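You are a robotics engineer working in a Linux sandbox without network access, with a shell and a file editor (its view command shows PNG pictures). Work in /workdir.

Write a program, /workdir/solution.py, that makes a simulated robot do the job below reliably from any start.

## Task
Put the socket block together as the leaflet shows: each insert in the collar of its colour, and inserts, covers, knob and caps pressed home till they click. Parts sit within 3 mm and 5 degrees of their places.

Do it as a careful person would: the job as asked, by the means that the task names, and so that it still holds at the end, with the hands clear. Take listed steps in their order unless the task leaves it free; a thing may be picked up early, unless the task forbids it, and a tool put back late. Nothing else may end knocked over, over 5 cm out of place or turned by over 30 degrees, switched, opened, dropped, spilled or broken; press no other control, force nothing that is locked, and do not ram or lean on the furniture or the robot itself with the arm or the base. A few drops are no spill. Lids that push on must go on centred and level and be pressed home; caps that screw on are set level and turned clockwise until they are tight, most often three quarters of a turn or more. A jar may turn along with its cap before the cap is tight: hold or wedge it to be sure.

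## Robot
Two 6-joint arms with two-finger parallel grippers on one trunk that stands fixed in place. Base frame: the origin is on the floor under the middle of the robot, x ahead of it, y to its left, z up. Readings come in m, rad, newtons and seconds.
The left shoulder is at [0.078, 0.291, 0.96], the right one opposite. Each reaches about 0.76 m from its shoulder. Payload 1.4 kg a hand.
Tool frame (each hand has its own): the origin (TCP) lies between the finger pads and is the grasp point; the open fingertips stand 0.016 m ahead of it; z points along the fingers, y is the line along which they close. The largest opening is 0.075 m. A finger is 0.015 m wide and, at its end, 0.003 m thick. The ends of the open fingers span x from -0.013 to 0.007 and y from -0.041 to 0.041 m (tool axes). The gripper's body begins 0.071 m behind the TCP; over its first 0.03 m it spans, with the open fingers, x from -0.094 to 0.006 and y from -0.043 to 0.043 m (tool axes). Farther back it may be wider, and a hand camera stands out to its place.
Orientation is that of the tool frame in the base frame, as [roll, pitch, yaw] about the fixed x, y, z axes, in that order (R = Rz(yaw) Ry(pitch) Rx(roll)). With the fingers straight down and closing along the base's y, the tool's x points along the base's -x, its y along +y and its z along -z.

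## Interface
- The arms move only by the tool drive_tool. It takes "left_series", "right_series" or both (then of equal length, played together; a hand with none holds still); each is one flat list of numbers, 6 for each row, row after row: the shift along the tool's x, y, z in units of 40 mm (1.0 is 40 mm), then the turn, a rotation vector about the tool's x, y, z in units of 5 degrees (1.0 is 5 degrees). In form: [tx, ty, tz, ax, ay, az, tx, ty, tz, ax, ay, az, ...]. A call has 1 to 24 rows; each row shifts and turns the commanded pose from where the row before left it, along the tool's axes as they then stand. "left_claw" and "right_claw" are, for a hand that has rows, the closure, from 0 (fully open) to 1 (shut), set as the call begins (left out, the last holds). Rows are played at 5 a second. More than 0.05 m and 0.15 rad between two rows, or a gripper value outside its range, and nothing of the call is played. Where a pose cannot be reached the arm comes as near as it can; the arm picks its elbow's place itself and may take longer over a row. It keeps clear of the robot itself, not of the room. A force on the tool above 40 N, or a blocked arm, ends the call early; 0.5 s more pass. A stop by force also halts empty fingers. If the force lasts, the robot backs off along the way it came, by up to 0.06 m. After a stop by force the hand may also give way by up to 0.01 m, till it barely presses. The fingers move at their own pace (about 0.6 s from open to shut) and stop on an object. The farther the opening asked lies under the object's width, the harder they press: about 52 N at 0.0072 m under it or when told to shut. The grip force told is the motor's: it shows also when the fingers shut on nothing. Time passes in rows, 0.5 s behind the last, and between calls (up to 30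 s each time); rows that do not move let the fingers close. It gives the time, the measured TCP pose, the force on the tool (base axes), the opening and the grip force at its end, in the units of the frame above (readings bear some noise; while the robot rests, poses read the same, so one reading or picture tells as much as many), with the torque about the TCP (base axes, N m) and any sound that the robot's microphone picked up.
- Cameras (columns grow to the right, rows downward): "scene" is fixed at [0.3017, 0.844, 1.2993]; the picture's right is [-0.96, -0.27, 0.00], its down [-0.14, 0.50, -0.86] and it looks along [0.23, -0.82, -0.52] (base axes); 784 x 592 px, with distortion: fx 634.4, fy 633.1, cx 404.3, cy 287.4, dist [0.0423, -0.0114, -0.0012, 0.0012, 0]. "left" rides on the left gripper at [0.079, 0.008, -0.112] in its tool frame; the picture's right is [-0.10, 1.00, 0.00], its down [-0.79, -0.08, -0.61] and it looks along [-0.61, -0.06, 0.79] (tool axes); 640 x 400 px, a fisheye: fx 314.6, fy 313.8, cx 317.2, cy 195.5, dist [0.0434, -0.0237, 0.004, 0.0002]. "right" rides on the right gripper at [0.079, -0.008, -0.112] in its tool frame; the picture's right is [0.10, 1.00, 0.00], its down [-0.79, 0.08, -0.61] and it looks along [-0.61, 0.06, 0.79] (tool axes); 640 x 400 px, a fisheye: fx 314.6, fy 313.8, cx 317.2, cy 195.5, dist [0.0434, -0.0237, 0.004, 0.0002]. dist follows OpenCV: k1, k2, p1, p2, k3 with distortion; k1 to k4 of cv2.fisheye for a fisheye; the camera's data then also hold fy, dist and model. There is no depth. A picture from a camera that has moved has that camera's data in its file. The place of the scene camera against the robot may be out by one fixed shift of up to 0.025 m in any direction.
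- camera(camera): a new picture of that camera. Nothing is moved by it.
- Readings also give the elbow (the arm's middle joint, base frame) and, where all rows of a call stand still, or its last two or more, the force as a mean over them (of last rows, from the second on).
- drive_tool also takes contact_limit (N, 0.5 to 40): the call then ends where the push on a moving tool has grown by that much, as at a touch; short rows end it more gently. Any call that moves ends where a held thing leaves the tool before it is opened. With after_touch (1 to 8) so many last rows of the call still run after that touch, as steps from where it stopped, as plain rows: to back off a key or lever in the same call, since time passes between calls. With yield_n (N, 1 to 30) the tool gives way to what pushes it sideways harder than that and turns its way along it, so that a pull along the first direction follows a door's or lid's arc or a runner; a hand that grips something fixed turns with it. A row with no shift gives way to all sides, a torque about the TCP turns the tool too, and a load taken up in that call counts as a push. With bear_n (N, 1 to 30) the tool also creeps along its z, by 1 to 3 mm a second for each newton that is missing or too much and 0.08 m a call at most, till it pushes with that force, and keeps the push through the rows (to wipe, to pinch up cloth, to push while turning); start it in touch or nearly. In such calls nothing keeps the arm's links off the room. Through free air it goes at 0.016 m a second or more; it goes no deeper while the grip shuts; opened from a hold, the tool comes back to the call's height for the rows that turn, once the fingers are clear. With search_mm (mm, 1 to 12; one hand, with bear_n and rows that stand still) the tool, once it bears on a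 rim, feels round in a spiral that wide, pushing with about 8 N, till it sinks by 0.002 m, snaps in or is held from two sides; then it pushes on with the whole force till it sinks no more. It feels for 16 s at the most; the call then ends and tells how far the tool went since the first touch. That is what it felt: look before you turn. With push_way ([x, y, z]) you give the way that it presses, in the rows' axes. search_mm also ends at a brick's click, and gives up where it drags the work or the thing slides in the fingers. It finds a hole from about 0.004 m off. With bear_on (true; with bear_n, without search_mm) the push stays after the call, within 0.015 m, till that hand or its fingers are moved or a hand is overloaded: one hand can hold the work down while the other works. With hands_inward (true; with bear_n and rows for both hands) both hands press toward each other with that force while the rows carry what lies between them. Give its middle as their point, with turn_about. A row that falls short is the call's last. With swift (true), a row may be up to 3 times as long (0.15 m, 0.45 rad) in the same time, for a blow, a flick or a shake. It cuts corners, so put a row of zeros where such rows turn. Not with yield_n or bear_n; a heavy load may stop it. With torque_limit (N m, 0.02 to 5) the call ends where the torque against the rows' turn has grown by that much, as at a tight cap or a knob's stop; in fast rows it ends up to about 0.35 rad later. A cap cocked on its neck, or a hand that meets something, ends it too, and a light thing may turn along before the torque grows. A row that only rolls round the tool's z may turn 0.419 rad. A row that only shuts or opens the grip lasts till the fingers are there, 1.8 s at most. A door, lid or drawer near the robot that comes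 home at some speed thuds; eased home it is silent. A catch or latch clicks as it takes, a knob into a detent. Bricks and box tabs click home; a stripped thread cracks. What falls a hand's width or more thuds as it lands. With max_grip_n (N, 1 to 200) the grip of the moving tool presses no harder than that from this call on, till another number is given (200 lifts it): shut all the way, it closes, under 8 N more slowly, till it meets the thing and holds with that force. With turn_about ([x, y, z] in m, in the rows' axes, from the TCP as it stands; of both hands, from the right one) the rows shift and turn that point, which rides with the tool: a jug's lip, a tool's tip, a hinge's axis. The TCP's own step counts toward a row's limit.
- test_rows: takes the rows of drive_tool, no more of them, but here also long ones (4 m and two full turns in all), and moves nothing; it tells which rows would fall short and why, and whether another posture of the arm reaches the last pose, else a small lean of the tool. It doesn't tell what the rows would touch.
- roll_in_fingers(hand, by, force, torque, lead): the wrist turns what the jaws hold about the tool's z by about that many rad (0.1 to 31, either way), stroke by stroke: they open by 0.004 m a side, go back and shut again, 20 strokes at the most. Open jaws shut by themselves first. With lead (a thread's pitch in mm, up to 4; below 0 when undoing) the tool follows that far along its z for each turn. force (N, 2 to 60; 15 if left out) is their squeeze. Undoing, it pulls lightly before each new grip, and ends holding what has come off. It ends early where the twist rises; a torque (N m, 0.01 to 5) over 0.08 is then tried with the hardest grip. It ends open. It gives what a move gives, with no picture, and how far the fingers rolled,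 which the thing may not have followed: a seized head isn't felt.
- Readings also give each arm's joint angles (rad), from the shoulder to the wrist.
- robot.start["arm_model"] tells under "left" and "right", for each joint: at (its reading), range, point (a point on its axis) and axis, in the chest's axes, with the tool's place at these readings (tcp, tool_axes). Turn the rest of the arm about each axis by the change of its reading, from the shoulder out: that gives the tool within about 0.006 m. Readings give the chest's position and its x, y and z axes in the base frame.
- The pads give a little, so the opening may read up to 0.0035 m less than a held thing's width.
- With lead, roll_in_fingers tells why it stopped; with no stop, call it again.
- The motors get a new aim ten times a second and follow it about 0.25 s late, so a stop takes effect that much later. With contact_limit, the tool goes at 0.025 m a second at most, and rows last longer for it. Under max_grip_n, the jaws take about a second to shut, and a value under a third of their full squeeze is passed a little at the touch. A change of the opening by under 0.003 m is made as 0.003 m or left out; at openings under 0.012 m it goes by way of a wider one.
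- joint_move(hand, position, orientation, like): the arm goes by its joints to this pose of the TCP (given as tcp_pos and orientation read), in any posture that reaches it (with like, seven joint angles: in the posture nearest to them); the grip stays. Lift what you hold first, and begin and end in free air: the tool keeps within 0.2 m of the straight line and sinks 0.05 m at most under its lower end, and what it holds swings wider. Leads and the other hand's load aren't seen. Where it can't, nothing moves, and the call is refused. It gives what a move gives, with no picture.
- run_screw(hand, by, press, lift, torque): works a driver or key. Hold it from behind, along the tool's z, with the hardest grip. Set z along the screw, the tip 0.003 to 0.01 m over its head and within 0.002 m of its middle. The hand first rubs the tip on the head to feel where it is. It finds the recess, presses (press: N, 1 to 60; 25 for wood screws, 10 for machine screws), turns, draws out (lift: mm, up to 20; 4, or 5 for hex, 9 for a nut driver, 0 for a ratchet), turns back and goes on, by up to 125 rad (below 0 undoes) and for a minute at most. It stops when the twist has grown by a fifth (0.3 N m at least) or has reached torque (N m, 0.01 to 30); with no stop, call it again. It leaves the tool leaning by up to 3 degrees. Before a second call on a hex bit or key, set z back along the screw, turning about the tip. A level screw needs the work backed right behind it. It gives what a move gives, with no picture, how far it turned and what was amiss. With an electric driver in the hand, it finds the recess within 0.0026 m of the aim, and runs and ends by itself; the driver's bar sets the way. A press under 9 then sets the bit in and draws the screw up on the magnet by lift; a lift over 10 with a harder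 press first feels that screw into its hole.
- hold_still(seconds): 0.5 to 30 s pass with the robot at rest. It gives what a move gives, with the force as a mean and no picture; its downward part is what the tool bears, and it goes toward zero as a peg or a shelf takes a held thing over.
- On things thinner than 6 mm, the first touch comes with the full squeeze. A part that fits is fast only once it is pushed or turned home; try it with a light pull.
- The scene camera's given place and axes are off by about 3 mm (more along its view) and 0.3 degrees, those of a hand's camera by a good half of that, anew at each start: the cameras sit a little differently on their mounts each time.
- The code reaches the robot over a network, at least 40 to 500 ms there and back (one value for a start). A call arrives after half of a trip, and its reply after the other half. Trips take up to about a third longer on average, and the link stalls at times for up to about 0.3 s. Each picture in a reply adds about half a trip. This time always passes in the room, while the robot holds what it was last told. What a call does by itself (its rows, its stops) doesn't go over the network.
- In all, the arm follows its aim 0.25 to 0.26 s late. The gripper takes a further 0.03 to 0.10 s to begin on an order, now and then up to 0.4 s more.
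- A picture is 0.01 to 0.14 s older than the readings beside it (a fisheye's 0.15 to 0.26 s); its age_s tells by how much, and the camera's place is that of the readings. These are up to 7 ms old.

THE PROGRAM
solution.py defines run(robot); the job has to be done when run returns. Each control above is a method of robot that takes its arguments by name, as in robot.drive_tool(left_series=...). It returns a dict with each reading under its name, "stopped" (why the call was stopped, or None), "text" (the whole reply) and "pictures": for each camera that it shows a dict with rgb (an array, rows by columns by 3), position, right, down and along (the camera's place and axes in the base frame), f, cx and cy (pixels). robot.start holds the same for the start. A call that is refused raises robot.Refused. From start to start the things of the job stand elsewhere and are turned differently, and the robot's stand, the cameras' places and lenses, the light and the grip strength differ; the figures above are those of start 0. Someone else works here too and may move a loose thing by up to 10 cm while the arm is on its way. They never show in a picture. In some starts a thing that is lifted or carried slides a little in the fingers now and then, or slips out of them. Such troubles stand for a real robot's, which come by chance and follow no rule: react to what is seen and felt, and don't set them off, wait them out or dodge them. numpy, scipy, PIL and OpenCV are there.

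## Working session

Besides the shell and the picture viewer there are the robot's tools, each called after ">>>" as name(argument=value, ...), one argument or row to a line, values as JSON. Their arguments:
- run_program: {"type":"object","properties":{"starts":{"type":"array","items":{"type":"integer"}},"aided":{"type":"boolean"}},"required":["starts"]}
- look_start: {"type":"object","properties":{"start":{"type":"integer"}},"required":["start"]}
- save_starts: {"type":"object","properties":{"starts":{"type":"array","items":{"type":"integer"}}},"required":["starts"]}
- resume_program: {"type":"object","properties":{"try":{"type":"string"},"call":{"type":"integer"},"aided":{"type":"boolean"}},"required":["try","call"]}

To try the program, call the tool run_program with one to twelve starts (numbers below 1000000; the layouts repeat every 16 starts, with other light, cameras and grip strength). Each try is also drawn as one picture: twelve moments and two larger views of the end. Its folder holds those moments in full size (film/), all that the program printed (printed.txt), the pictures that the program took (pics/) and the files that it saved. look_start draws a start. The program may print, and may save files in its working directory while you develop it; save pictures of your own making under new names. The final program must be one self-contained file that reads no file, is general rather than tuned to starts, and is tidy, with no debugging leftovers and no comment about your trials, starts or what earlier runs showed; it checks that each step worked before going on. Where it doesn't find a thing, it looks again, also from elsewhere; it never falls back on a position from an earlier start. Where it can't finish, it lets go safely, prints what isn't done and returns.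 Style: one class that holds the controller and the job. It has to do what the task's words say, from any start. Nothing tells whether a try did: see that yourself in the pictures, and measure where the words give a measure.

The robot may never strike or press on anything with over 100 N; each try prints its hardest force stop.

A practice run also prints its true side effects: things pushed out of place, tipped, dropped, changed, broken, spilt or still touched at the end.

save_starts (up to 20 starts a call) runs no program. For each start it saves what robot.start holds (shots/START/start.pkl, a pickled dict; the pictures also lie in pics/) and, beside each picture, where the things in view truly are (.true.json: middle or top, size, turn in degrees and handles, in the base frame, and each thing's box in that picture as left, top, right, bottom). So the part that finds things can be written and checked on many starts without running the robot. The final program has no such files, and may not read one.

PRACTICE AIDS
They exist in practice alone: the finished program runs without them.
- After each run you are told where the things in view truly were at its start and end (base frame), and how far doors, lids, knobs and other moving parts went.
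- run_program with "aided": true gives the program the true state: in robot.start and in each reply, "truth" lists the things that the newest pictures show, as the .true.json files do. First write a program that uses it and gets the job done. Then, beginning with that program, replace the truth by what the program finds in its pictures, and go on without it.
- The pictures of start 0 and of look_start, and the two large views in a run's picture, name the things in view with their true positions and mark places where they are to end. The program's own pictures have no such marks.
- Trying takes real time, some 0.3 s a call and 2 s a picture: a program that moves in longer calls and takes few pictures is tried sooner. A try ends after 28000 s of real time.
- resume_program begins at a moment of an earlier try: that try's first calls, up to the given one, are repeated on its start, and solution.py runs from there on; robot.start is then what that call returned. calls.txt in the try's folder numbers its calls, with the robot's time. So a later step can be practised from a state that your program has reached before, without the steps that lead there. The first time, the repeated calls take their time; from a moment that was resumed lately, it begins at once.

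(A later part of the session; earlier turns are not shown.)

```bash
cd /workdir && ls && cat build.sh && wc -l src/*.py && cat src/p0_head.py src/p1_shape.py src/p1b_parts.py
```

```text
__pycache__
build.sh
core.py
dev.log
devlib.py
dims.py
off.py
old_core.py
pics
runs
shots
solution.py
src
start0
t1.py
t2.py
t3.py
t4.py
t5.py
t6.py
tools_truth.py
v
vs.py
#!/bin/bash
cat /workdir/src/p[0-9]*.py "$@" > /workdir/solution.py; python3 -m py_compile /workdir/solution.py
   41 src/dev_base.py
   21 src/dev_collect.py
   12 src/dev_e1.py
   10 src/dev_e2.py
   24 src/dev_e3.py
   27 src/dev_e4.py
   55 src/dev_exp.py
   19 src/dev_id.py
   63 src/p0_head.py
   95 src/p1_shape.py
   70 src/p1b_parts.py
  159 src/p2_view.py
  147 src/p4_arm.py
   84 src/p5_plan.py
  111 src/p6_job.py
   27 src/p7_work.py
  965 total
"""Puts the socket block together: inserts, frame, covers, knob and caps, in the leaflet's order."""
import itertools
from types import SimpleNamespace as Record

import cv2
import numpy as np
from scipy.sparse import csr_matrix
from scipy.spatial import ConvexHull
from scipy.spatial.transform import Rotation

MM = 0.001
DEG = np.pi / 180
EX, EY, EZ = np.eye(3)
HANDS = ("left", "right")


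# ---------------------------------------------------------------- poses (4 x 4 matrices)

def unit(v):
    return v / (np.linalg.norm(v, axis=-1, keepdims=True) + 1e-12)


def rot(vector):
    return cv2.Rodrigues(np.asarray(vector, float))[0]


def rotvec(matrix):
    return Rotation.from_matrix(matrix[:3, :3]).as_rotvec()


def pose(place=(0, 0, 0), turn=np.eye(3)):
    out = np.eye(4)
    out[:3, :3], out[:3, 3] = turn, place
    return out


def spin(axis, degrees):
    return pose(turn=rot(axis * degrees * DEG))


def inv(p):
    return pose(-p[:3, :3].T @ p[:3, 3], p[:3, :3].T)


def carry(p, points):
    """The points, given in the frame of pose p (or of a stack of poses), in the outer frame."""
    return points @ np.swapaxes(p[..., :3, :3], -1, -2) + p[..., None, :3, 3]


def moved(p, shift):
    return pose(p[:3, 3] + shift, p[:3, :3])


def gap(a, b):
    """Distance and angle between two poses."""
    cosine = (np.sum(a[:3, :3] * b[:3, :3]) - 1) / 2
    return np.linalg.norm(a[:3, 3] - b[:3, 3]), np.arccos(np.clip(cosine, -1, 1))


def swing(a, b):
    """The smallest rotation that takes direction a to direction b."""
    axis = np.cross(a, b)
    return rot(unit(axis) * np.arctan2(np.linalg.norm(axis), a @ b))


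# ---------------------------------------------------------------- shapes (drawn in mm)

PLAIN, RED, BLUE, DARK, WHITE, BRASS, GREY, BROWN = range(8)
# The way in RGB in which each paint stands out from what is around it.
TONES = np.array([[0, 0, 0], [.82, -.55, -.27], [-.75, 0, .75], [-.58, -.58, -.58], [0, 0, 0],
                  [.5, .3, -.8], [0, 0, 0], [.7, 0, -.7]], np.float32)


def oblong(length, width, z, x=0.0, y=0.0, corner=0.0):
    """Outline of a level rectangle, anticlockwise, with its corners rounded."""
    points = []
    for k, (sx, sy) in enumerate([(1, 1), (-1, 1), (-1, -1), (1, -1)]):
        for a in np.pi / 2 * (k + (np.linspace(0, 1, 3) if corner else np.zeros(1))):
            points.append([x + sx * (length / 2 - corner) + corner * np.cos(a),
                           y + sy * (width / 2 - corner) + corner * np.sin(a), z])
    return np.array(points) * MM


def circle(diameter, z, x=0.0, y=0.0, sides=20):
    a = np.arange(sides) * 2 * np.pi / sides
    radius = diameter / 2 / np.cos(np.pi / sides) ** 0.7
    return np.c_[x + radius * np.cos(a), y + radius * np.sin(a), np.full(sides, z)] * MM


def hull_planes(*outlines):
    """The convex solid round the points, as rows (normal, offset) that are negative inside."""
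    return np.unique(np.round(ConvexHull(np.vstack(outlines)).equations, 5), axis=0)


def edge(a, b, face1, face2, paint, outward=None):
    return "edge", np.r_[a, b, face1, face2, unit(face1 + face2) if outward is None else outward, paint]


def dots(points, face, paint):
    return [("spot", np.r_[p, face, paint]) for p in points]


def solid(*outlines):
    return [("solid", np.vstack(outlines))]


def walls(low, high, paint, rims=(True, True), hole=False):
    """The edges of the walls that join two outlines."""
    out = []
    normals = unit(np.cross(np.roll(low, -1, 0) - low, high - low)) * (-1 if hole else 1)
    for i, normal in enumerate(normals):
        j = (i + 1) % len(low)
        out += [edge(outline[i], outline[j], normal, face, paint)
                for outline, face, wanted in zip((low, high), (-EZ, EZ), rims) if wanted]
        if not hole and np.linalg.norm(high[j] - low[j]) > 4.5 * MM:
            out.append(edge(low[j], high[j], normal, normals[j], paint))
    return out


def block(low, high, paint, rims=(True, True)):
    out = solid(low, high) + walls(low, high, paint, rims)
    for outline, face, wanted in zip((low, high), (-EZ, EZ), rims):
        corners = outline[len(outline) // 8::len(outline) // 4]
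        ring = np.vstack([corners, (corners + np.roll(corners, 1, 0)) / 2]) - outline.mean(0)
        out += dots(outline.mean(0) + 0.8 * ring, face, paint) if wanted else []
    middle = (low + high) / 2
    for i, (a, b) in enumerate(zip(middle, np.roll(middle, -1, 0))):
        shares = (0.2, 0.5, 0.8) if np.linalg.norm(b - a) > 10 * MM else (0.5,) * (i % 2 == 0 and len(low) > 12)
        out += dots([a + s * (b - a) for s in shares], unit(np.cross(b - a, high[i] - low[i])), paint)
    return out


def mark(outline, face, paint):
    """A patch of paint, or a hole, on a face."""
    out = dots([outline.mean(0)], face, paint)
    for a, b in zip(outline, np.roll(outline, -1, 0)):
        side = unit(np.cross(b - a, face))
        out.append(edge(a, b, face, face, paint, side * np.sign(side @ (a - outline.mean(0)))))
    return out


def make_shape(step, pieces):
    """A rigid thing as edge samples to match (`step` mm apart), spots of known paint and convex solids."""
    rows = []
    for line in (data for kind, data in pieces if kind == "edge"):
        a, b = line[:3], line[3:6]
        count = max(1, int(round(np.linalg.norm(b - a) / (step * MM))))
        rows += [np.r_[a + (k + 0.5) / count * (b - a), unit(b - a), line[6:]] for k in range(count)]
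    rows = np.array(rows)
    spots = np.array([data for kind, data in pieces if kind == "spot"])
    solids = [data for kind, data in pieces if kind == "solid"]
    at, along, face1, face2, outward = np.split(rows[:, :15], 5, axis=1)
    bend = np.sum(face1 * face2, 1)
    low, high = np.vstack(solids).min(0), np.vstack(solids).max(0)
    return Record(at=at, along=along, face1=face1, face2=face2, outward=outward, paint=rows[:, 15].astype(int),
                  flat=bend > 0.9999, sharp=bend < 0.6, spot_at=spots[:, :3], spot_face=spots[:, 3:6],
                  spot_paint=spots[:, 6].astype(int), solids=[hull_planes(s) for s in solids],
                  points=np.vstack(solids), middle=(low + high) / 2, half=(high - low) / 2)


PITCH, HOLE_X, BOX_TOP, COLLAR_TOP, FRAME_THICK = 71.0, 129.0, 47.0, 51.0, 7.0
COLLAR_PAINTS = (RED, DARK, BLUE)


def box_pieces(length=289.4, width=88.0, top=BOX_TOP, collar=51.7, inner=(46.5, 40.7), hole=18.0, flange=8.1,
               label=(45.8, 11.6, 33.8), hole_x=HOLE_X):
    out = block(oblong(length, width, flange, corner=6), oblong(length, width, top, corner=6), GREY, (False, True))
    out += block(oblong(320, 104, 0), oblong(320, 104, flange), GREY, (False, True))
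    for x, paint in zip((-PITCH, 0, PITCH), COLLAR_PAINTS):
        low, high = oblong(collar, collar, top, x), oblong(collar, collar, COLLAR_TOP, x)
        out += solid(low, high) + walls(low, high, paint)
        out += walls(oblong(*inner, top, x), oblong(*inner, COLLAR_TOP, x), PLAIN, (False, True), hole=True)
        out += dots(oblong(30, 46, COLLAR_TOP, x), EZ, paint)
        out += mark(oblong(label[0], label[1], -width / 2, x, label[2])[:, [0, 2, 1]], -EY, paint)
    return out + [p for x in (-hole_x, hole_x) for p in mark(circle(hole, top, x, sides=12), EZ, DARK)]


def board_pieces():
    return block(oblong(500, 280, 0), oblong(500, 280, 12), BROWN, (False, True))


def insert_pieces(paint, body=(46.0, 40.0, 30.0), head=(38.3, 27.3, 43.0)):
    out = block(oblong(*body[:2], 0), oblong(*body), paint)
    out += block(oblong(*head[:2], body[2]), oblong(*head), paint, (False, True))
    return out + [p for x in (-10, 10) for p in mark(oblong(6, 10, head[2], x), EZ, BRASS)]


def frame_pieces(window=53.0, low=0.6, high=6.4):
    out = walls(oblong(222, 80, low, corner=5), oblong(222, 80, high, corner=5), WHITE)
    for x in (-PITCH, 0, PITCH):
        out += walls(oblong(window, window, low, x), oblong(window, window, high, x), WHITE, hole=True)
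    bars = [(218, 13.5, 0, y) for y in (-33.25, 33.25)] + [(18, 53, x, 0) for x in (-35.5, 35.5)]
    for length, width, x, y in bars + [(13.5, 53, x, 0) for x in (-104.25, 104.25)]:
        out += solid(oblong(length, width, low, x, y), oblong(length, width, high, x, y))
        for z, face in ((low, -EZ), (high, EZ)):
            out += dots(np.array([[x + k * (length - 13) / 2, y + k * (width - 13) / 2, z] for k in (-.8, 0, .8)]) * MM,
                        face, WHITE)
    return out


def plate(height, side=56.0, low=0.0):
    return block(oblong(side, side, low, corner=2.2), oblong(side, side, height, corner=2.2), WHITE)


def switch_cover_pieces(height=15.0, dash=(13.5, 3.7)):
    return plate(height) + mark(oblong(*dash, height), EZ, RED)


def socket_cover_pieces(height=20.7, well=38.6, floor=10.4):
    out = [p for p in plate(height) if p[0] != "solid"] + solid(oblong(56, 56, 0), oblong(56, 56, floor))
    for length, width, x, y in [(56, 8.5, 0, -23.7), (56, 8.5, 0, 23.7), (8.5, 56, -23.7, 0), (8.5, 56, 23.7, 0)]:
        out += solid(oblong(length - 1, width, floor, x, y), oblong(length - 1, width, height, x, y))
    out += mark(circle(well, height), EZ, PLAIN)
    return out + [p for x in (-9.5, 9.5) for p in mark(circle(4.2, floor, x, sides=8), EZ, DARK)]


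def timer_cover_pieces(height=14.3, spindle=(5.1, 24.0), dial=21.5):
    out = plate(height) + block(circle(spindle[0], height, sides=8), circle(*spindle, sides=8), BRASS)
    return out + dots([np.array([0, 0, spindle[1] * MM])], EZ, BRASS)


def knob_pieces(diameter=27.0, height=17.0):
    return block(circle(diameter, 0), circle(diameter, height), BLUE)


def cap_pieces(head=23.0, stem=17.0, neck=12.0, height=22.0):
    return (block(circle(head, neck), circle(head, height), DARK)
            + block(circle(stem, 0), circle(stem, neck), DARK, (True, False)))
```

```bash
cd /workdir && cat src/p2_view.py src/p4_arm.py
```

```text
# ---------------------------------------------------------------- matching shapes in a hand camera's picture

def ray_hits(solids, points, eye, grow=0.0):
    """Whether a solid lies between each point and the eye, and whether one lies behind the point."""
    before = np.zeros(points.shape[:-1], bool)
    behind = before.copy()
    for planes in solids:
        here = points @ planes[:, :3].T + planes[:, 3] - grow
        slope = eye @ planes[:, :3].T + planes[:, 3] - grow - here
        cut = -here / np.where(np.abs(slope) < 1e-9, 1e-9, slope)
        enter = np.where(slope <= -1e-9, cut, -np.inf).max(-1)
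        leave = np.where(slope > -1e-9, cut, np.inf).min(-1)
        before |= np.maximum(enter, 0) < np.minimum(leave, 1)
        behind |= enter < np.minimum(leave, 0)
    return before, behind


def placed(solids, p, grow=0.0):
    """Convex solids carried into the outer frame by pose p."""
    return [(planes - [0, 0, 0, grow]) @ inv(p) for planes in solids]


def camera_pose(picture):
    axes = np.array([picture[k] for k in ("right", "down", "along")], float).T
    return pose(picture["position"], Rotation.from_matrix(axes).as_matrix())


def make_view(picture, camera, screens):
    """A picture, the pose of its camera, and the solids (the hand) that stand in its way."""
    raw = picture["rgb"].astype(np.float32)
    fine = cv2.GaussianBlur(raw, (0, 0), 0.8)
    return Record(rgb=picture["rgb"], fine=fine, soft=cv2.GaussianBlur(raw, (0, 0), 1.5), screens=screens,
                  eye=camera[:3, 3], axes=camera[:3, :3], dist=np.array(picture["dist"], float),
                  focal=np.array([picture["f"], picture["fy"]]), centre=np.array([picture["cx"], picture["cy"]]),
                  grain=max(0.5, 2.2 * float(np.median(np.abs(np.diff(fine[:150], axis=1))))))


def bent(view, angle):
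    k, square = view.dist, angle * angle
    return angle * (1 + square * (k[0] + square * (k[1] + square * (k[2] + square * k[3]))))


def pixels(view, points):
    local = (points - view.eye) @ view.axes
    off = np.hypot(local[..., 0], local[..., 1]) + 1e-12
    angle = np.minimum(np.arctan2(off, local[..., 2]), 1.5)
    return local[..., :2] * (bent(view, angle) / off)[..., None] * view.focal + view.centre


def in_picture(view, where, margin=4):
    size = np.array(view.rgb.shape[1::-1])
    return ((where > margin) & (where < size - margin)).all(-1) & (np.linalg.norm(where - view.centre, axis=-1) < 345)


def sample(image, where):
    flat = where.reshape(-1, 2).astype(np.float32)
    grid = np.resize(flat, (len(flat) // 512 + 1, 512, 2))
    values = cv2.remap(image, grid, None, cv2.INTER_LINEAR, borderMode=cv2.BORDER_REPLICATE)
    return values.reshape(grid.shape[0] * 512, -1)[:len(flat)].reshape(*where.shape[:-1], -1)


def turned(poses, h, vectors):
    return np.einsum("nij,nj->ni", poses[h, :3, :3], vectors)


def eye_in(view, poses):
    return np.einsum("hji,hj->hi", poses[:, :3, :3], view.eye - poses[:, :3, 3])


def showing_edges(view, shape, poses, screens=()):
    """The edge samples that show at each pose: pose index, sample index, and whether the paint ends there."""
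    eye = eye_in(view, poses)
    sight = unit(eye[:, None] - shape.at)
    one, two = np.sum(sight * shape.face1, -1), np.sum(sight * shape.face2, -1)
    border = (one > 0) != (two > 0)
    shows = border | shape.sharp & (np.minimum(one, two) > 0.1) | shape.flat & (one > 0.12)
    h, i = np.nonzero(shows & (np.abs(np.sum(sight * shape.along, -1)) < 0.97))
    hidden, backed = ray_hits(shape.solids, shape.at[i], eye[h], -0.25 * MM)
    points = turned(poses, h, shape.at[i]) + poses[h, :3, 3]
    hidden |= ray_hits(view.screens + list(screens), points, view.eye)[0]
    keep = ~hidden & in_picture(view, pixels(view, points))
    painted = shape.flat[i] | border[h, i] & (~backed | (shape.paint[i] != shape.paint[0]))
    return h[keep], i[keep], painted[keep]


def match_edges(view, shape, poses, h, i, painted, reach):
    """Seeks each sample's edge up to `reach` pixels to its sides: how far off it is, and how sure."""
    points = turned(poses, h, shape.at[i]) + poses[h, :3, 3]
    along = turned(poses, h, shape.along[i])
    across = unit(np.cross(points - view.eye, along))
    across *= np.where(np.sum(across * turned(poses, h, shape.outward[i]), 1) < 0, -1, 1)[:, None]
    here = pixels(view, points)
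    way = (pixels(view, points + 0.1 * MM * across) - here) / (0.1 * MM)
    lag = 2 if reach > 4 else 4
    steps = np.arange(-reach - 1, reach + 1.01, 2 / lag)
    line = here[:, None] + steps[:, None] * unit(way)[:, None]
    if reach > 4:
        colour = sample(view.soft, line)
    else:
        side = unit(pixels(view, points + 0.1 * MM * along) - here)[:, None]
        colour = sum(sample(view.fine, line + k * side) for k in (-2, 0, 2)) / 3
    fall = colour[:, :-lag] - colour[:, lag:]
    agree = np.einsum("nsc,nc->ns", fall, TONES[shape.paint[i]] * painted[:, None])
    size = np.sqrt(np.einsum("nsc,nsc->ns", fall, fall))
    size = np.maximum(size + 1.5 * np.minimum(agree, 0), 0) + np.maximum(agree, 0)
    size /= 2 * view.grain + 0.04 * colour.mean((1, 2))[:, None]
    steps = steps[lag // 2 + 1:-lag // 2 - 1]
    left, mid, right = size[:, :-2], size[:, 1:-1], size[:, 2:]
    sure = np.where((mid >= left) & (mid > right), mid * mid / (mid * mid + 2.0), 0)
    sure *= (mid / (size.max(1, keepdims=True) + 1e-6)) ** 0.35
    best = np.arange(len(h)), np.argmax(sure * np.exp(-0.5 * (steps / (0.6 * reach)) ** 2), 1)
    between = (right[best] - left[best]) / (2 * mid[best] - left[best] - right[best] + 1e-6)
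    return Record(points=points, across=across, scale=np.linalg.norm(way, axis=1), sure=sure[best],
                  off=steps[best[1]] + np.clip(between, -1, 1) / lag)


def ties(shift, turn):
    """Weights that hold a fit to its first guess, from how far (m, rad; per axis) that may be out."""
    return np.diag(1 / np.r_[np.ones(3) * shift, np.ones(3) * turn] ** 2)


def fit(view, shape, poses, reaches=(8, 6, 4, 3, 2, 2), tie=ties(10 * MM, 15 * DEG), screens=()):
    """Moves each pose till the shape's edges lie on those of the picture."""
    poses = np.array(poses, float).reshape(-1, 4, 4)
    first = poses.copy()
    for reach in reaches:
        h, i, painted = showing_edges(view, shape, poses, screens)
        if not len(h):
            break
        found = match_edges(view, shape, poses, h, i, painted, reach)
        pivots = carry(poses, shape.middle[None])[:, 0]
        rows = np.c_[found.across, np.cross(found.points - pivots[h], found.across)] * found.scale[:, None]
        drift = np.c_[pivots - carry(first, shape.middle[None])[:, 0],
                      Rotation.from_matrix(poses[:, :3, :3] @ np.swapaxes(first[:, :3, :3], 1, 2)).as_rotvec()]
        member = csr_matrix((np.ones(len(h)), (h, np.arange(len(h)))), shape=(len(poses), len(h)))
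        step, spread = np.zeros((len(poses), 6)), 0.25 * reach
        for width in (3, 1.5, 1):
            rest = (found.off - np.sum(rows * step[h], 1)) / (width * spread)
            weighted = rows * (found.sure / (1 + rest ** 2) ** 2 / (2 * spread) ** 2)[:, None]
            normal = (member @ (weighted[:, :, None] * rows[:, None]).reshape(-1, 36)).reshape(-1, 6, 6) + tie
            step = np.linalg.solve(normal, (member @ (weighted * found.off[:, None]) - drift @ tie)[..., None])[..., 0]
        poses[:, :3, :3] = Rotation.from_rotvec(step[:, 3:]).as_matrix() @ poses[:, :3, :3]
        poses[:, :3, 3] = pivots + step[:, :3] - poses[:, :3, :3] @ shape.middle
    return poses


def support(view, shape, poses, screens=(), tight=1.0):
    """For each pose, the share of its showing edges that the picture bears out, and how many show."""
    poses = np.array(poses, float).reshape(-1, 4, 4)
    h, i, painted = showing_edges(view, shape, poses, screens)
    if not len(h):
        return np.zeros(len(poses)), np.zeros(len(poses))
    found = match_edges(view, shape, poses, h, i, painted, 3)
    weight = np.where(painted, 1.0, 0.5)
    total = np.bincount(h, weight, len(poses))
    borne = np.bincount(h, weight * found.sure * np.exp(-0.5 * (found.off / tight) ** 2), len(poses))
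    return borne / (total + 2), total


# ---------------------------------------------------------------- the arm and the hand

SHOULDER_OUT, UPPER_ARM, FOREARM, WRIST = 0.02, 0.264, np.array([0.245, 0, 0.06]), 0.074
TCP_FROM_WRIST = np.array([0.044, 0, 0.1663])
JOINT_LOW = np.array([-2.5, -1.53, 0.6, -1.53, -1.53, -2.05])
JOINT_HIGH = np.array([2.5, 2.05, 3.05, 1.53, 1.53, 2.05])
STIFFNESS = np.array([80.0, 80, 80, 10, 10, 10])  # N m per rad that a joint's command leads it by
LEAST_BEND = JOINT_LOW[2] - np.arctan2(FOREARM[2], FOREARM[0])  # a straighter elbow can snap through
STRETCH = (UPPER_ARM + np.linalg.norm(FOREARM)) * np.cos(LEAST_BEND / 2)
FULL_OPENING = 0.075
# Sections of a finger in mm: z, x of its flared edge, thickness. Its straight edge is at x = 7.
FINGER = np.array([[16, -8, 3], [8, -11, 3.5], [0, -14, 5], [-12, -19, 7.5], [-25, -26, 10], [-37, -36, 14],
                   [-48, -49, 17], [-58, -67, 21], [-68, -94, 24]], float)
CAMERA_AT = np.array([0.079, 0, -0.112])


def about(axis, angles):
    return Rotation.from_rotvec(np.multiply.outer(angles, axis)).as_matrix()


def chain(root, q):
    """For joint angles q (one set or many): the tool's pose, and each joint's point and axis."""
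    q = np.asarray(q, float)
    base = about(EZ, q[..., 0])
    upper = base @ about(EY, q[..., 1])
    fore = upper @ about(EY, q[..., 2] - np.pi / 2)
    link = fore @ about(EY, q[..., 3])
    hand = link @ about(EZ, q[..., 4]) @ rot(EY * np.pi / 2) @ about(EZ, q[..., 5])
    shoulder = root + SHOULDER_OUT * base[..., 0]
    elbow = shoulder + UPPER_ARM * upper[..., 2]
    cuff = elbow + fore @ FOREARM
    wrist = cuff + WRIST * link[..., 0]
    tool = np.broadcast_to(np.eye(4), q.shape[:-1] + (4, 4)).copy()
    tool[..., :3, :3], tool[..., :3, 3] = hand, wrist + hand @ TCP_FROM_WRIST
    points = np.stack([root + 0 * wrist, shoulder, elbow, cuff, wrist, wrist], -2)
    return tool, points, np.stack([base[..., 2]] + [base[..., 1]] * 3 + [link[..., 2], hand[..., 2]], -2)


def jacobian(root, q, point):
    _, points, axes = chain(root, q)
    return np.vstack([np.cross(axes, point - points).T, axes.T])


def solve_joints(root, tool):
    """Joint angles for tool poses (as near as the arm gets), and the room left to its limits in metres."""
    hand = tool[..., :3, :3]
    wrist = tool[..., :3, 3] - hand @ TCP_FROM_WRIST - root
    q = np.zeros(tool.shape[:-2] + (6,))
    q[..., 0] = np.arctan2(wrist[..., 1], wrist[..., 0])
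    local = np.swapaxes(about(EZ, q[..., 0]), -1, -2) @ hand
    pitch = np.arctan2(-local[..., 2, 2], local[..., 0, 2])
    q[..., 4] = np.arcsin(np.clip(local[..., 1, 2], -1, 1))
    q[..., 5] = np.arctan2(local[..., 1, 0], local[..., 1, 1])
    out = np.hypot(wrist[..., 0], wrist[..., 1]) - SHOULDER_OUT - WRIST * np.cos(pitch)
    up = wrist[..., 2] + WRIST * np.sin(pitch)
    span, fore = np.hypot(out, up), np.linalg.norm(FOREARM)
    bend = np.arccos(np.clip((span ** 2 - UPPER_ARM ** 2 - fore ** 2) / (2 * UPPER_ARM * fore), -1, np.cos(LEAST_BEND)))
    q[..., 1] = np.arctan2(out, up) - np.arctan2(fore * np.sin(bend), UPPER_ARM + fore * np.cos(bend))
    q[..., 2] = bend + np.arctan2(FOREARM[2], FOREARM[0])
    q[..., 3] = pitch - q[..., 1] - q[..., 2] + np.pi / 2
    limits = np.minimum(q - JOINT_LOW, JOINT_HIGH - q)[..., [0, 1, 3, 4, 5]].min(-1)
    return np.clip(q, JOINT_LOW, JOINT_HIGH), np.minimum(STRETCH - span, 0.15 * limits)


def finger_points(opening, rows=slice(None)):
    """Points on the skin of the two fingers, in the tool's frame."""
    fingers = []
    for side in (-1, 1):
        fingers.append(np.array([[x, side * (opening / 2 / MM + y), z] for z, flare, thick in FINGER[rows]
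                                 for x in np.linspace(7, flare, 3 if z > -30 else 5) for y in (0, thick)]) * MM)
    return fingers


def hand_points(opening):
    """Points on the whole hand: fingers, body, motor and the camera on its stalk."""
    body = [[x, y, z] for x in (-96, -68, -40, -13, 14) for y in (-48, -24, 0, 24, 48) for z in (-70, -95)]
    motor = [[-44 + 34 * np.cos(a), 34 * np.sin(a), z] for a in np.arange(8) * np.pi / 4 for z in (-125, -160)]
    camera = [[86 + x, y, -121 + z] for x, z in ((19, 0), (-19, 0), (0, 19), (0, -19), (13, 13)) for y in (-22, 0, 22)]
    stalk = [[x, y, -117] for x in (15, 35, 55) for y in (-10, 10)]
    return np.vstack(finger_points(opening) + [np.array(body + motor + camera + stalk) * MM])


def hand_screens(opening):
    """Convex solids, in the tool's frame, that cover the hand where its camera sees it."""
    solids = [hull_planes(f) for rows in (slice(0, 5), slice(4, 9)) for f in finger_points(opening + 2 * MM, rows)]
    return placed(solids + [hull_planes(oblong(110, 110, -66, -41), oblong(110, 110, -130, -41))], np.eye(4), 1.2 * MM)


def finger_outline():
    """The edges of the open fingers that stand out against the table in the hand's own camera."""
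    heights = (12, 6, 0, -8, -16, -25, -34, -42)
    thick, flare = (2.5, 3.6, 4.7, 6.0, 8.1, 12.0, 15.7, 19.1), (-8.1, -13.5, -18.6, -23.5, -28.5, -34.1)
    pieces = dots([CAMERA_AT], EZ, PLAIN) + solid(oblong(1, 1, -200), oblong(1, 1, -201))
    for side in (-1, 1):
        for line in (np.array([[7, side * (37.5 + y), z] for y, z in zip(thick, heights)]) * MM,
                     np.array([[x, side * 37.5, z] for x, z in zip(flare, heights)]) * MM):
            pieces += [edge(a, b, EX, EX, PLAIN) for a, b in zip(line, line[1:])]
    shape = make_shape(2, pieces)
    shape.middle = CAMERA_AT
    return shape


def camera_mount(picture, tool):
    """Where a hand's camera truly sits in the tool's frame, from how it sees the open fingers; and how sure that is."""
    told = inv(tool) @ camera_pose(picture)
    view, shape = make_view(picture, told, []), finger_outline()
    guesses = [pose(np.array(shift) * MM) for shift in itertools.product((-2.5, 0, 2.5), repeat=3)]
    poses = fit(view, shape, guesses, (8, 6, 4, 3, 2, 2), ties(4 * MM, 0.15 * DEG))
    scores = support(view, shape, poses)[0]
    return inv(poses[scores.argmax()]) @ told, scores.max()


def hand_turn(heading, lean):
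    """The tool's axes with the fingers down, leant forward by `lean` and facing `heading` (degrees)."""
    return rot(EZ * heading * DEG) @ rot(-EY * lean * DEG) @ np.diag([-1.0, 1, -1])


# ---------------------------------------------------------------- keeping clear

TABLE_TOP, BOARD_THICK = 0.74, 0.012
TRAVEL_FLOOR = TABLE_TOP + 0.085


def crate(p, middle, half):
    """An obstacle: a box with these half sizes round `middle` in the frame of pose p."""
    return inv(p @ pose(middle)), np.asarray(half, float)


def clearance(points, crates, floor=TABLE_TOP):
    """The least distance from each set of points (last but one axis) to the floor and the obstacles."""
    least = points[..., 2].min(-1) - floor
    low, high = points.reshape(-1, 3).min(0), points.reshape(-1, 3).max(0)
    for frame, half in crates:
        middle = inv(frame)[:3, 3]
        if np.linalg.norm(np.clip(middle, low, high) - middle) < np.linalg.norm(half) + 0.03:
            out = np.abs(points @ frame[:3, :3].T + frame[:3, 3]) - half
            least = np.minimum(least, (np.linalg.norm(np.maximum(out, 0), axis=-1) + np.minimum(out.max(-1), 0)).min(-1))
    return least


def own_body(side):
    """The slab that the arms stand on, its mast, and the other arm where it waits."""
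    return [crate(np.eye(4), (0.05, 0, 0.84), (0.135, 0.44, 0.045)), crate(np.eye(4), (0, 0, 1.2), (0.08, 0.06, 0.4)),
            crate(np.eye(4), (0.2, -0.47 * side, 1.1), (0.22, 0.17, 0.17)),
            crate(np.eye(4), (0.06, 0.3 * side, 0.95), (0.075, 0.06, 0.1))]
```

```bash
cd /workdir && cat src/p5_plan.py src/p6_job.py src/p7_work.py
```

```text
# ---------------------------------------------------------------- the parts, and ways to hold them

PAD = np.array([-0.5, 0, 8.5]) * MM  # middle of a finger's 15 mm square end, in the tool's frame
SIDE_RESTS = [spin(EX, 90), spin(EX, -90)]
END_RESTS = [spin(EY, 90), spin(EY, -90)]
UPRIGHT, UPSIDE_DOWN = np.eye(4), spin(EX, 180)


def make_grips(holds):
    """Tool poses in a part's frame. A hold is (heading, x, z, width, fitting), in degrees and mm.

    A hold for fitting keeps the fingers above z; any other has their ends centred there and comes from all round.
    """
    rows = []
    for heading, x, z, width, fitting in holds:
        for back, lean in itertools.product((0, 180), range(-40, 56, 5) if fitting else range(-180, 180, 10)):
            rise = 7.5 * (abs(np.cos(lean * DEG)) + abs(np.sin(lean * DEG))) * fitting
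            tool = pose(np.array([x, 0, z + rise]) * MM, hand_turn(heading + back, lean)) @ pose(-PAD)
            rows.append((tool, width * MM, fitting))
    tools, widths, fitting = map(np.array, zip(*rows))
    return Record(tool=tools, width=widths, fitting=fitting)


def make_part(name, pieces, seats, entry, turns, holds, rests, clicks=True):
    """`seats` are its places (x, z) on the box, `entry` is the height at which it meets the rim there (mm)."""
    return Record(name=name, pieces=pieces, shape=make_shape(1.5, pieces), rough=make_shape(4, pieces), pose=None,
                  seats=[pose((x * MM, 0, z * MM)) for x, z in seats], entry=(entry - seats[0][1]) * MM,
                  turns=np.array([spin(EZ, 360 * k / turns) for k in range(turns)]), grips=make_grips(holds),
                  rests=[UPRIGHT] + rests, clicks=clicks, seat=None)


def make_parts():
    """The parts in the order in which they go on."""
    parts = []
    for name, paint, x in (("socket", DARK, 0), ("switch", RED, -PITCH), ("timer", BLUE, PITCH)):
        holds = [(90, 0, 19, 46, True), (0, 0, 19, 40, True), (90, 0, 20, 46, False), (0, 0, 20, 40, False)]
        parts.append(make_part(name + " insert", insert_pieces(paint), [(x, 35)], COLLAR_TOP, 2, holds,
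                               SIDE_RESTS + END_RESTS + [UPSIDE_DOWN]))
    parts.append(make_part("frame", frame_pieces(), [(0, BOX_TOP)], COLLAR_TOP, 2, [(90, 35.5, 1.5, 18, True)], [], False))
    for name, pieces, x, turns in (("socket", socket_cover_pieces(), 0, 2), ("switch", switch_cover_pieces(), -PITCH, 2),
                                   ("timer", timer_cover_pieces(), PITCH, 4)):
        holds = [(heading, 0, z, 56, z < 5) for heading in (90, 0)[:4 // turns] for z in (3, 8)]
        parts.append(make_part(name + " cover", pieces, [(x, 54)], 64, turns, holds, SIDE_RESTS + END_RESTS + [UPSIDE_DOWN]))
    parts.append(make_part("knob", knob_pieces(), [(PITCH, 68.3)], 78, 24, [(90, 0, 3.5, 27, True), (90, 0, 8.5, 27, False)],
                           SIDE_RESTS + [UPSIDE_DOWN]))
    for _ in range(2):
        parts.append(make_part("cap", cap_pieces(), [(-HOLE_X, 35), (HOLE_X, 35)], BOX_TOP, 24,
                               [(90, 0, 13.5, 23, True), (90, 0, 16, 23, False)], SIDE_RESTS + [UPSIDE_DOWN]))
    return parts


def resting(shape, turn, spot):
    """The pose of a shape that lies turned this way with its middle over a spot of the floor."""
    middle = turn[:3, :3] @ shape.middle
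    return moved(turn, spot - [middle[0], middle[1], (shape.points @ turn[2, :3]).min()])


def way_up(tools):
    """The way nearest to straight up that slides the fingers off what lies between them."""
    return unit(EZ - tools[..., :3, 1] * tools[..., 2:3, 1])


def grip_costs(arm, part, poses, crates, spare, usable=True):
    """For each pose of a part and each grip: how awkward that is for the arm, or infinity where it cannot be done."""
    grips = part.grips
    costs = np.full((len(poses), len(grips.tool)), np.inf)
    level = np.abs(poses[:, 2, :3] @ grips.tool[:, :3, 1].T) < 0.62
    n, g = np.nonzero(level & (poses[:, 2, :3] @ grips.tool[:, :3, 2].T < -0.5) & usable)
    tools = poses[n] @ grips.tool[g]
    raised = tools.copy()
    raised[:, :3, 3] += 0.03 * way_up(tools)
    room = np.minimum(solve_joints(arm.root, tools)[1], solve_joints(arm.root, raised)[1])
    for width in np.unique(grips.width):
        k = np.flatnonzero((room > 4 * MM) & (grips.width[g] == width))
        if len(k):
            points = hand_points(min(width + spare, FULL_OPENING))
            tip = points[:, 2] > -0.02
            near, far = (clearance(carry(tools[k], points[which]), crates + own_body(arm.side)) for which in (tip, ~tip))
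            cost = (0.6 * (1 + tools[k, 2, 2]) + 1.5 * np.exp(-room[k] / 0.012) + 2 * tools[k, 2, 1] ** 2
                    + 2 * np.exp(-np.abs(far) / 0.008) + 0.5 * np.exp(-np.abs(near) / 0.002))
            costs[n[k], g[k]] = np.where((near > 0.5 * MM) & (far > 4 * MM), cost, np.inf)
    return costs


# ---------------------------------------------------------------- the controller and the job

class SocketBlockJob:
    """Finds the parts with the hand cameras and fits them one by one, steering by sight against the box."""

    def __init__(self, robot):
        self.robot = robot
        self.arms = []
        for name, side in zip(HANDS, (1, -1)):
            points = np.array(robot.start["arm_model"][name]["point"]) + robot.start["chest position"]
            self.arms.append(Record(name=name, side=side, root=np.r_[points[0, :2], points[1, 2]], offset=np.zeros(6),
                                    drag=np.array([0.2, 0.7, 0.5, 0.4, 0.38, 0.3]) * DEG, load=np.zeros((0, 3))))
        self.note(robot.start)
        for arm in self.arms:
            arm.sent, arm.parked = arm.read.copy(), False
            arm.mount = camera_mount(robot.start["pictures"][arm.name], arm.read_tool)[0]
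        self.box = None

    # ------------------------------------------------------------ moving

    def note(self, reply):
        """Takes over the readings of a reply."""
        self.reply = reply
        for arm in self.arms:
            turn = Rotation.from_euler("xyz", reply[arm.name + "_orientation"]).as_matrix()
            arm.read_tool = pose(reply[arm.name + "_tcp_pos"], turn)
            arm.read = solve_joints(arm.root, arm.read_tool)[0]
            arm.q = arm.read + arm.offset
            arm.tool = chain(arm.root, arm.q)[0]
            arm.opening = reply[arm.name + "_grip_width"]
            arm.force = np.array(reply[arm.name + "_contact_force"])

    def play(self, arm, path, opening=None, pace=1.0, rest=0, free=True, **options):
        """Commands the joints along a path. Tells whether it was played to its end."""
        joints = [arm.sent]
        for q in path:
            start, goal = joints[-1], q - arm.offset
            for count in itertools.count(max(1, int(np.abs(goal - start).max() / (0.14 * pace)))):
                steps = np.linspace(start, goal, count + 1)
                tools = chain(arm.root, steps)[0]
                if (np.array([gap(a, b) for a, b in zip(tools, tools[1:])]) < pace * np.array([0.045, 0.14])).all():
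                    break
            joints += list(steps[1:])
        joints += joints[-1:] * rest
        tools = chain(arm.root, np.array(joints))[0]
        rows = [np.r_[step[:3, 3] / 0.04, rotvec(step) / (5 * DEG)] for step in map(np.matmul, map(inv, tools), tools[1:])]
        if opening is not None:
            options[arm.name + "_claw"] = float(np.clip(1 - opening / FULL_OPENING, 0, 1))
        self.heard = ""
        for first in range(0, len(rows), 24):
            series = {arm.name + "_series": np.ravel(rows[first:first + 24]).tolist()}
            self.note(self.robot.drive_tool(**series, **options))
            self.heard += self.reply["text"]
            arm.sent = joints[min(first + 24, len(rows))]
            if self.reply["stopped"] or arm.name + " hand out of reach" in self.reply["text"]:
                arm.sent = arm.read.copy()
                return False
        if free:
            arm.sent = arm.read + np.clip(arm.sent - arm.read, -2.5 * DEG, 2.5 * DEG)
        return True

    def outline(self, arm, opening=None):
        """Points on the hand and on what it holds, in the tool's frame."""
        return np.vstack([hand_points(max(arm.opening, opening or 0)), arm.load])

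    def route(self, arm, goal, opening=None):
        """Joint waypoints to the goal: up clear of the parts, across, and down."""
        points = self.outline(arm, opening)
        crates = own_body(arm.side) + ([crate(self.box, (0, 0, 0.05), (0.16, 0.055, 0.05))] if self.box is not None else [])
        ends = chain(arm.root, np.array([arm.q, goal]))[0]
        if gap(*ends)[0] < 0.025 and gap(*ends)[1] < 12 * DEG:
            return [goal]
        home = solve_joints(arm.root, pose((0.38, 0.24 * arm.side, 0.95), hand_turn(0, 10)))[0]
        best = None
        for extra, via in itertools.product((0, 0.02, 0.04, 0.07, 0.11), ([], [home])):
            lifts = np.maximum(TRAVEL_FLOOR + 0.003 + extra - carry(ends, points)[..., 2].min(-1), 0)
            up, down = (solve_joints(arm.root, np.array([moved(end, EZ * lift * k) for k in (0.5, 1)]))[0]
                        for end, lift in zip(ends, lifts))
            cross = [up[1]] + via + [down[1]]
            steps = np.vstack([np.linspace(a, b, 14) for a, b in zip(cross, cross[1:])])
            room = clearance(carry(chain(arm.root, steps)[0], points), crates, TRAVEL_FLOOR).min()
            cost = extra + 0.09 * len(via) - 20 * min(room, 0)
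            if best is None or cost < best[0]:
                best = cost, (list(up) if lifts[0] else []) + via + (list(down[::-1]) if lifts[1] else []) + [goal]
        return best[1]

    def park(self, arm):
        if not arm.parked:
            goal = solve_joints(arm.root, pose((0.27, 0.45 * arm.side, 0.97), hand_turn(25 * arm.side, 5)))[0]
            arm.parked = self.play(arm, self.route(arm, goal))

    def travel(self, arm, tool, opening=None):
        """Takes the tool to a pose in free air, with the other arm out of the way."""
        for other in self.arms:
            if other is not arm:
                self.park(other)
        arm.parked = False
        return self.play(arm, self.route(arm, solve_joints(arm.root, tool)[0], opening), opening)

    def look(self, arm):
        picture = self.robot.camera(camera=arm.name)["pictures"][arm.name]
        return make_view(picture, arm.tool @ arm.mount, placed(hand_screens(arm.opening), arm.tool))

    def jump(self, arm, q):
        """Commands these joint angles outright, wherever the command stood before."""
        tool = chain(arm.root, q - arm.offset)[0]
        self.note(self.robot.joint_move(hand=arm.name, position=tool[:3, 3].tolist(),
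                                        orientation=Rotation.from_matrix(tool[:3, :3]).as_euler("xyz").tolist()))
        arm.sent = q - arm.offset

    # ------------------------------------------------------------ fine work

    def creep(self, arm, tool, tolerance=1.2 * MM, tries=4):
        """Eases the tool to a pose nearby, leading each joint by as much as its friction takes."""
        goal = solve_joints(arm.root, tool)[0]
        for _ in range(tries):
            miss = ((tool - arm.tool) @ np.r_[PAD, 1])[:3]
            if np.linalg.norm(miss * [1, 1, 0.7]) < tolerance and gap(tool, arm.tool)[1] < 1.2 * DEG:
                break
            way, lead = np.sign(goal - arm.q), arm.sent - arm.read
            moves = np.abs(goal - arm.q) > 0.3 * arm.drag
            lead = np.where(moves, way * np.maximum(arm.drag, way * lead), lead)
            self.play(arm, [arm.q + lead + share * moves * (goal - arm.q) for share in (0.25, 0.6, 0.85, 0.96, 1)], pace=0.4)
            log('     creep', ((tool - arm.tool) @ np.r_[PAD, 1])[:3] * 1000, np.degrees(arm.sent - arm.read) * 10)

    def bearing(self, arm, tool, force, point):
        """The joint commands that make the soft arm, held at this pose, push with a force through a point."""
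        q = solve_joints(arm.root, tool)[0]
        return q + jacobian(arm.root, q, point)[:3].T @ force / STIFFNESS

    def crates(self, skip=None):
        loose = [p for p in self.parts if p is not skip and p.pose is not None]
        out = [crate(p.pose, p.shape.middle, p.shape.half) for p in loose]
        out += [crate(self.box, np.array(middle) * MM, np.array(half) * MM)
                for middle, half in (((0, 0, 23.5), (145, 44, 23.5)), ((0, 0, 4), (160, 52, 4)), ((0, 0, 49), (97, 26, 2)))]
        return out + [crate(self.board, (0, 0, 0.006), (0.25, 0.14, 0.006))]
```

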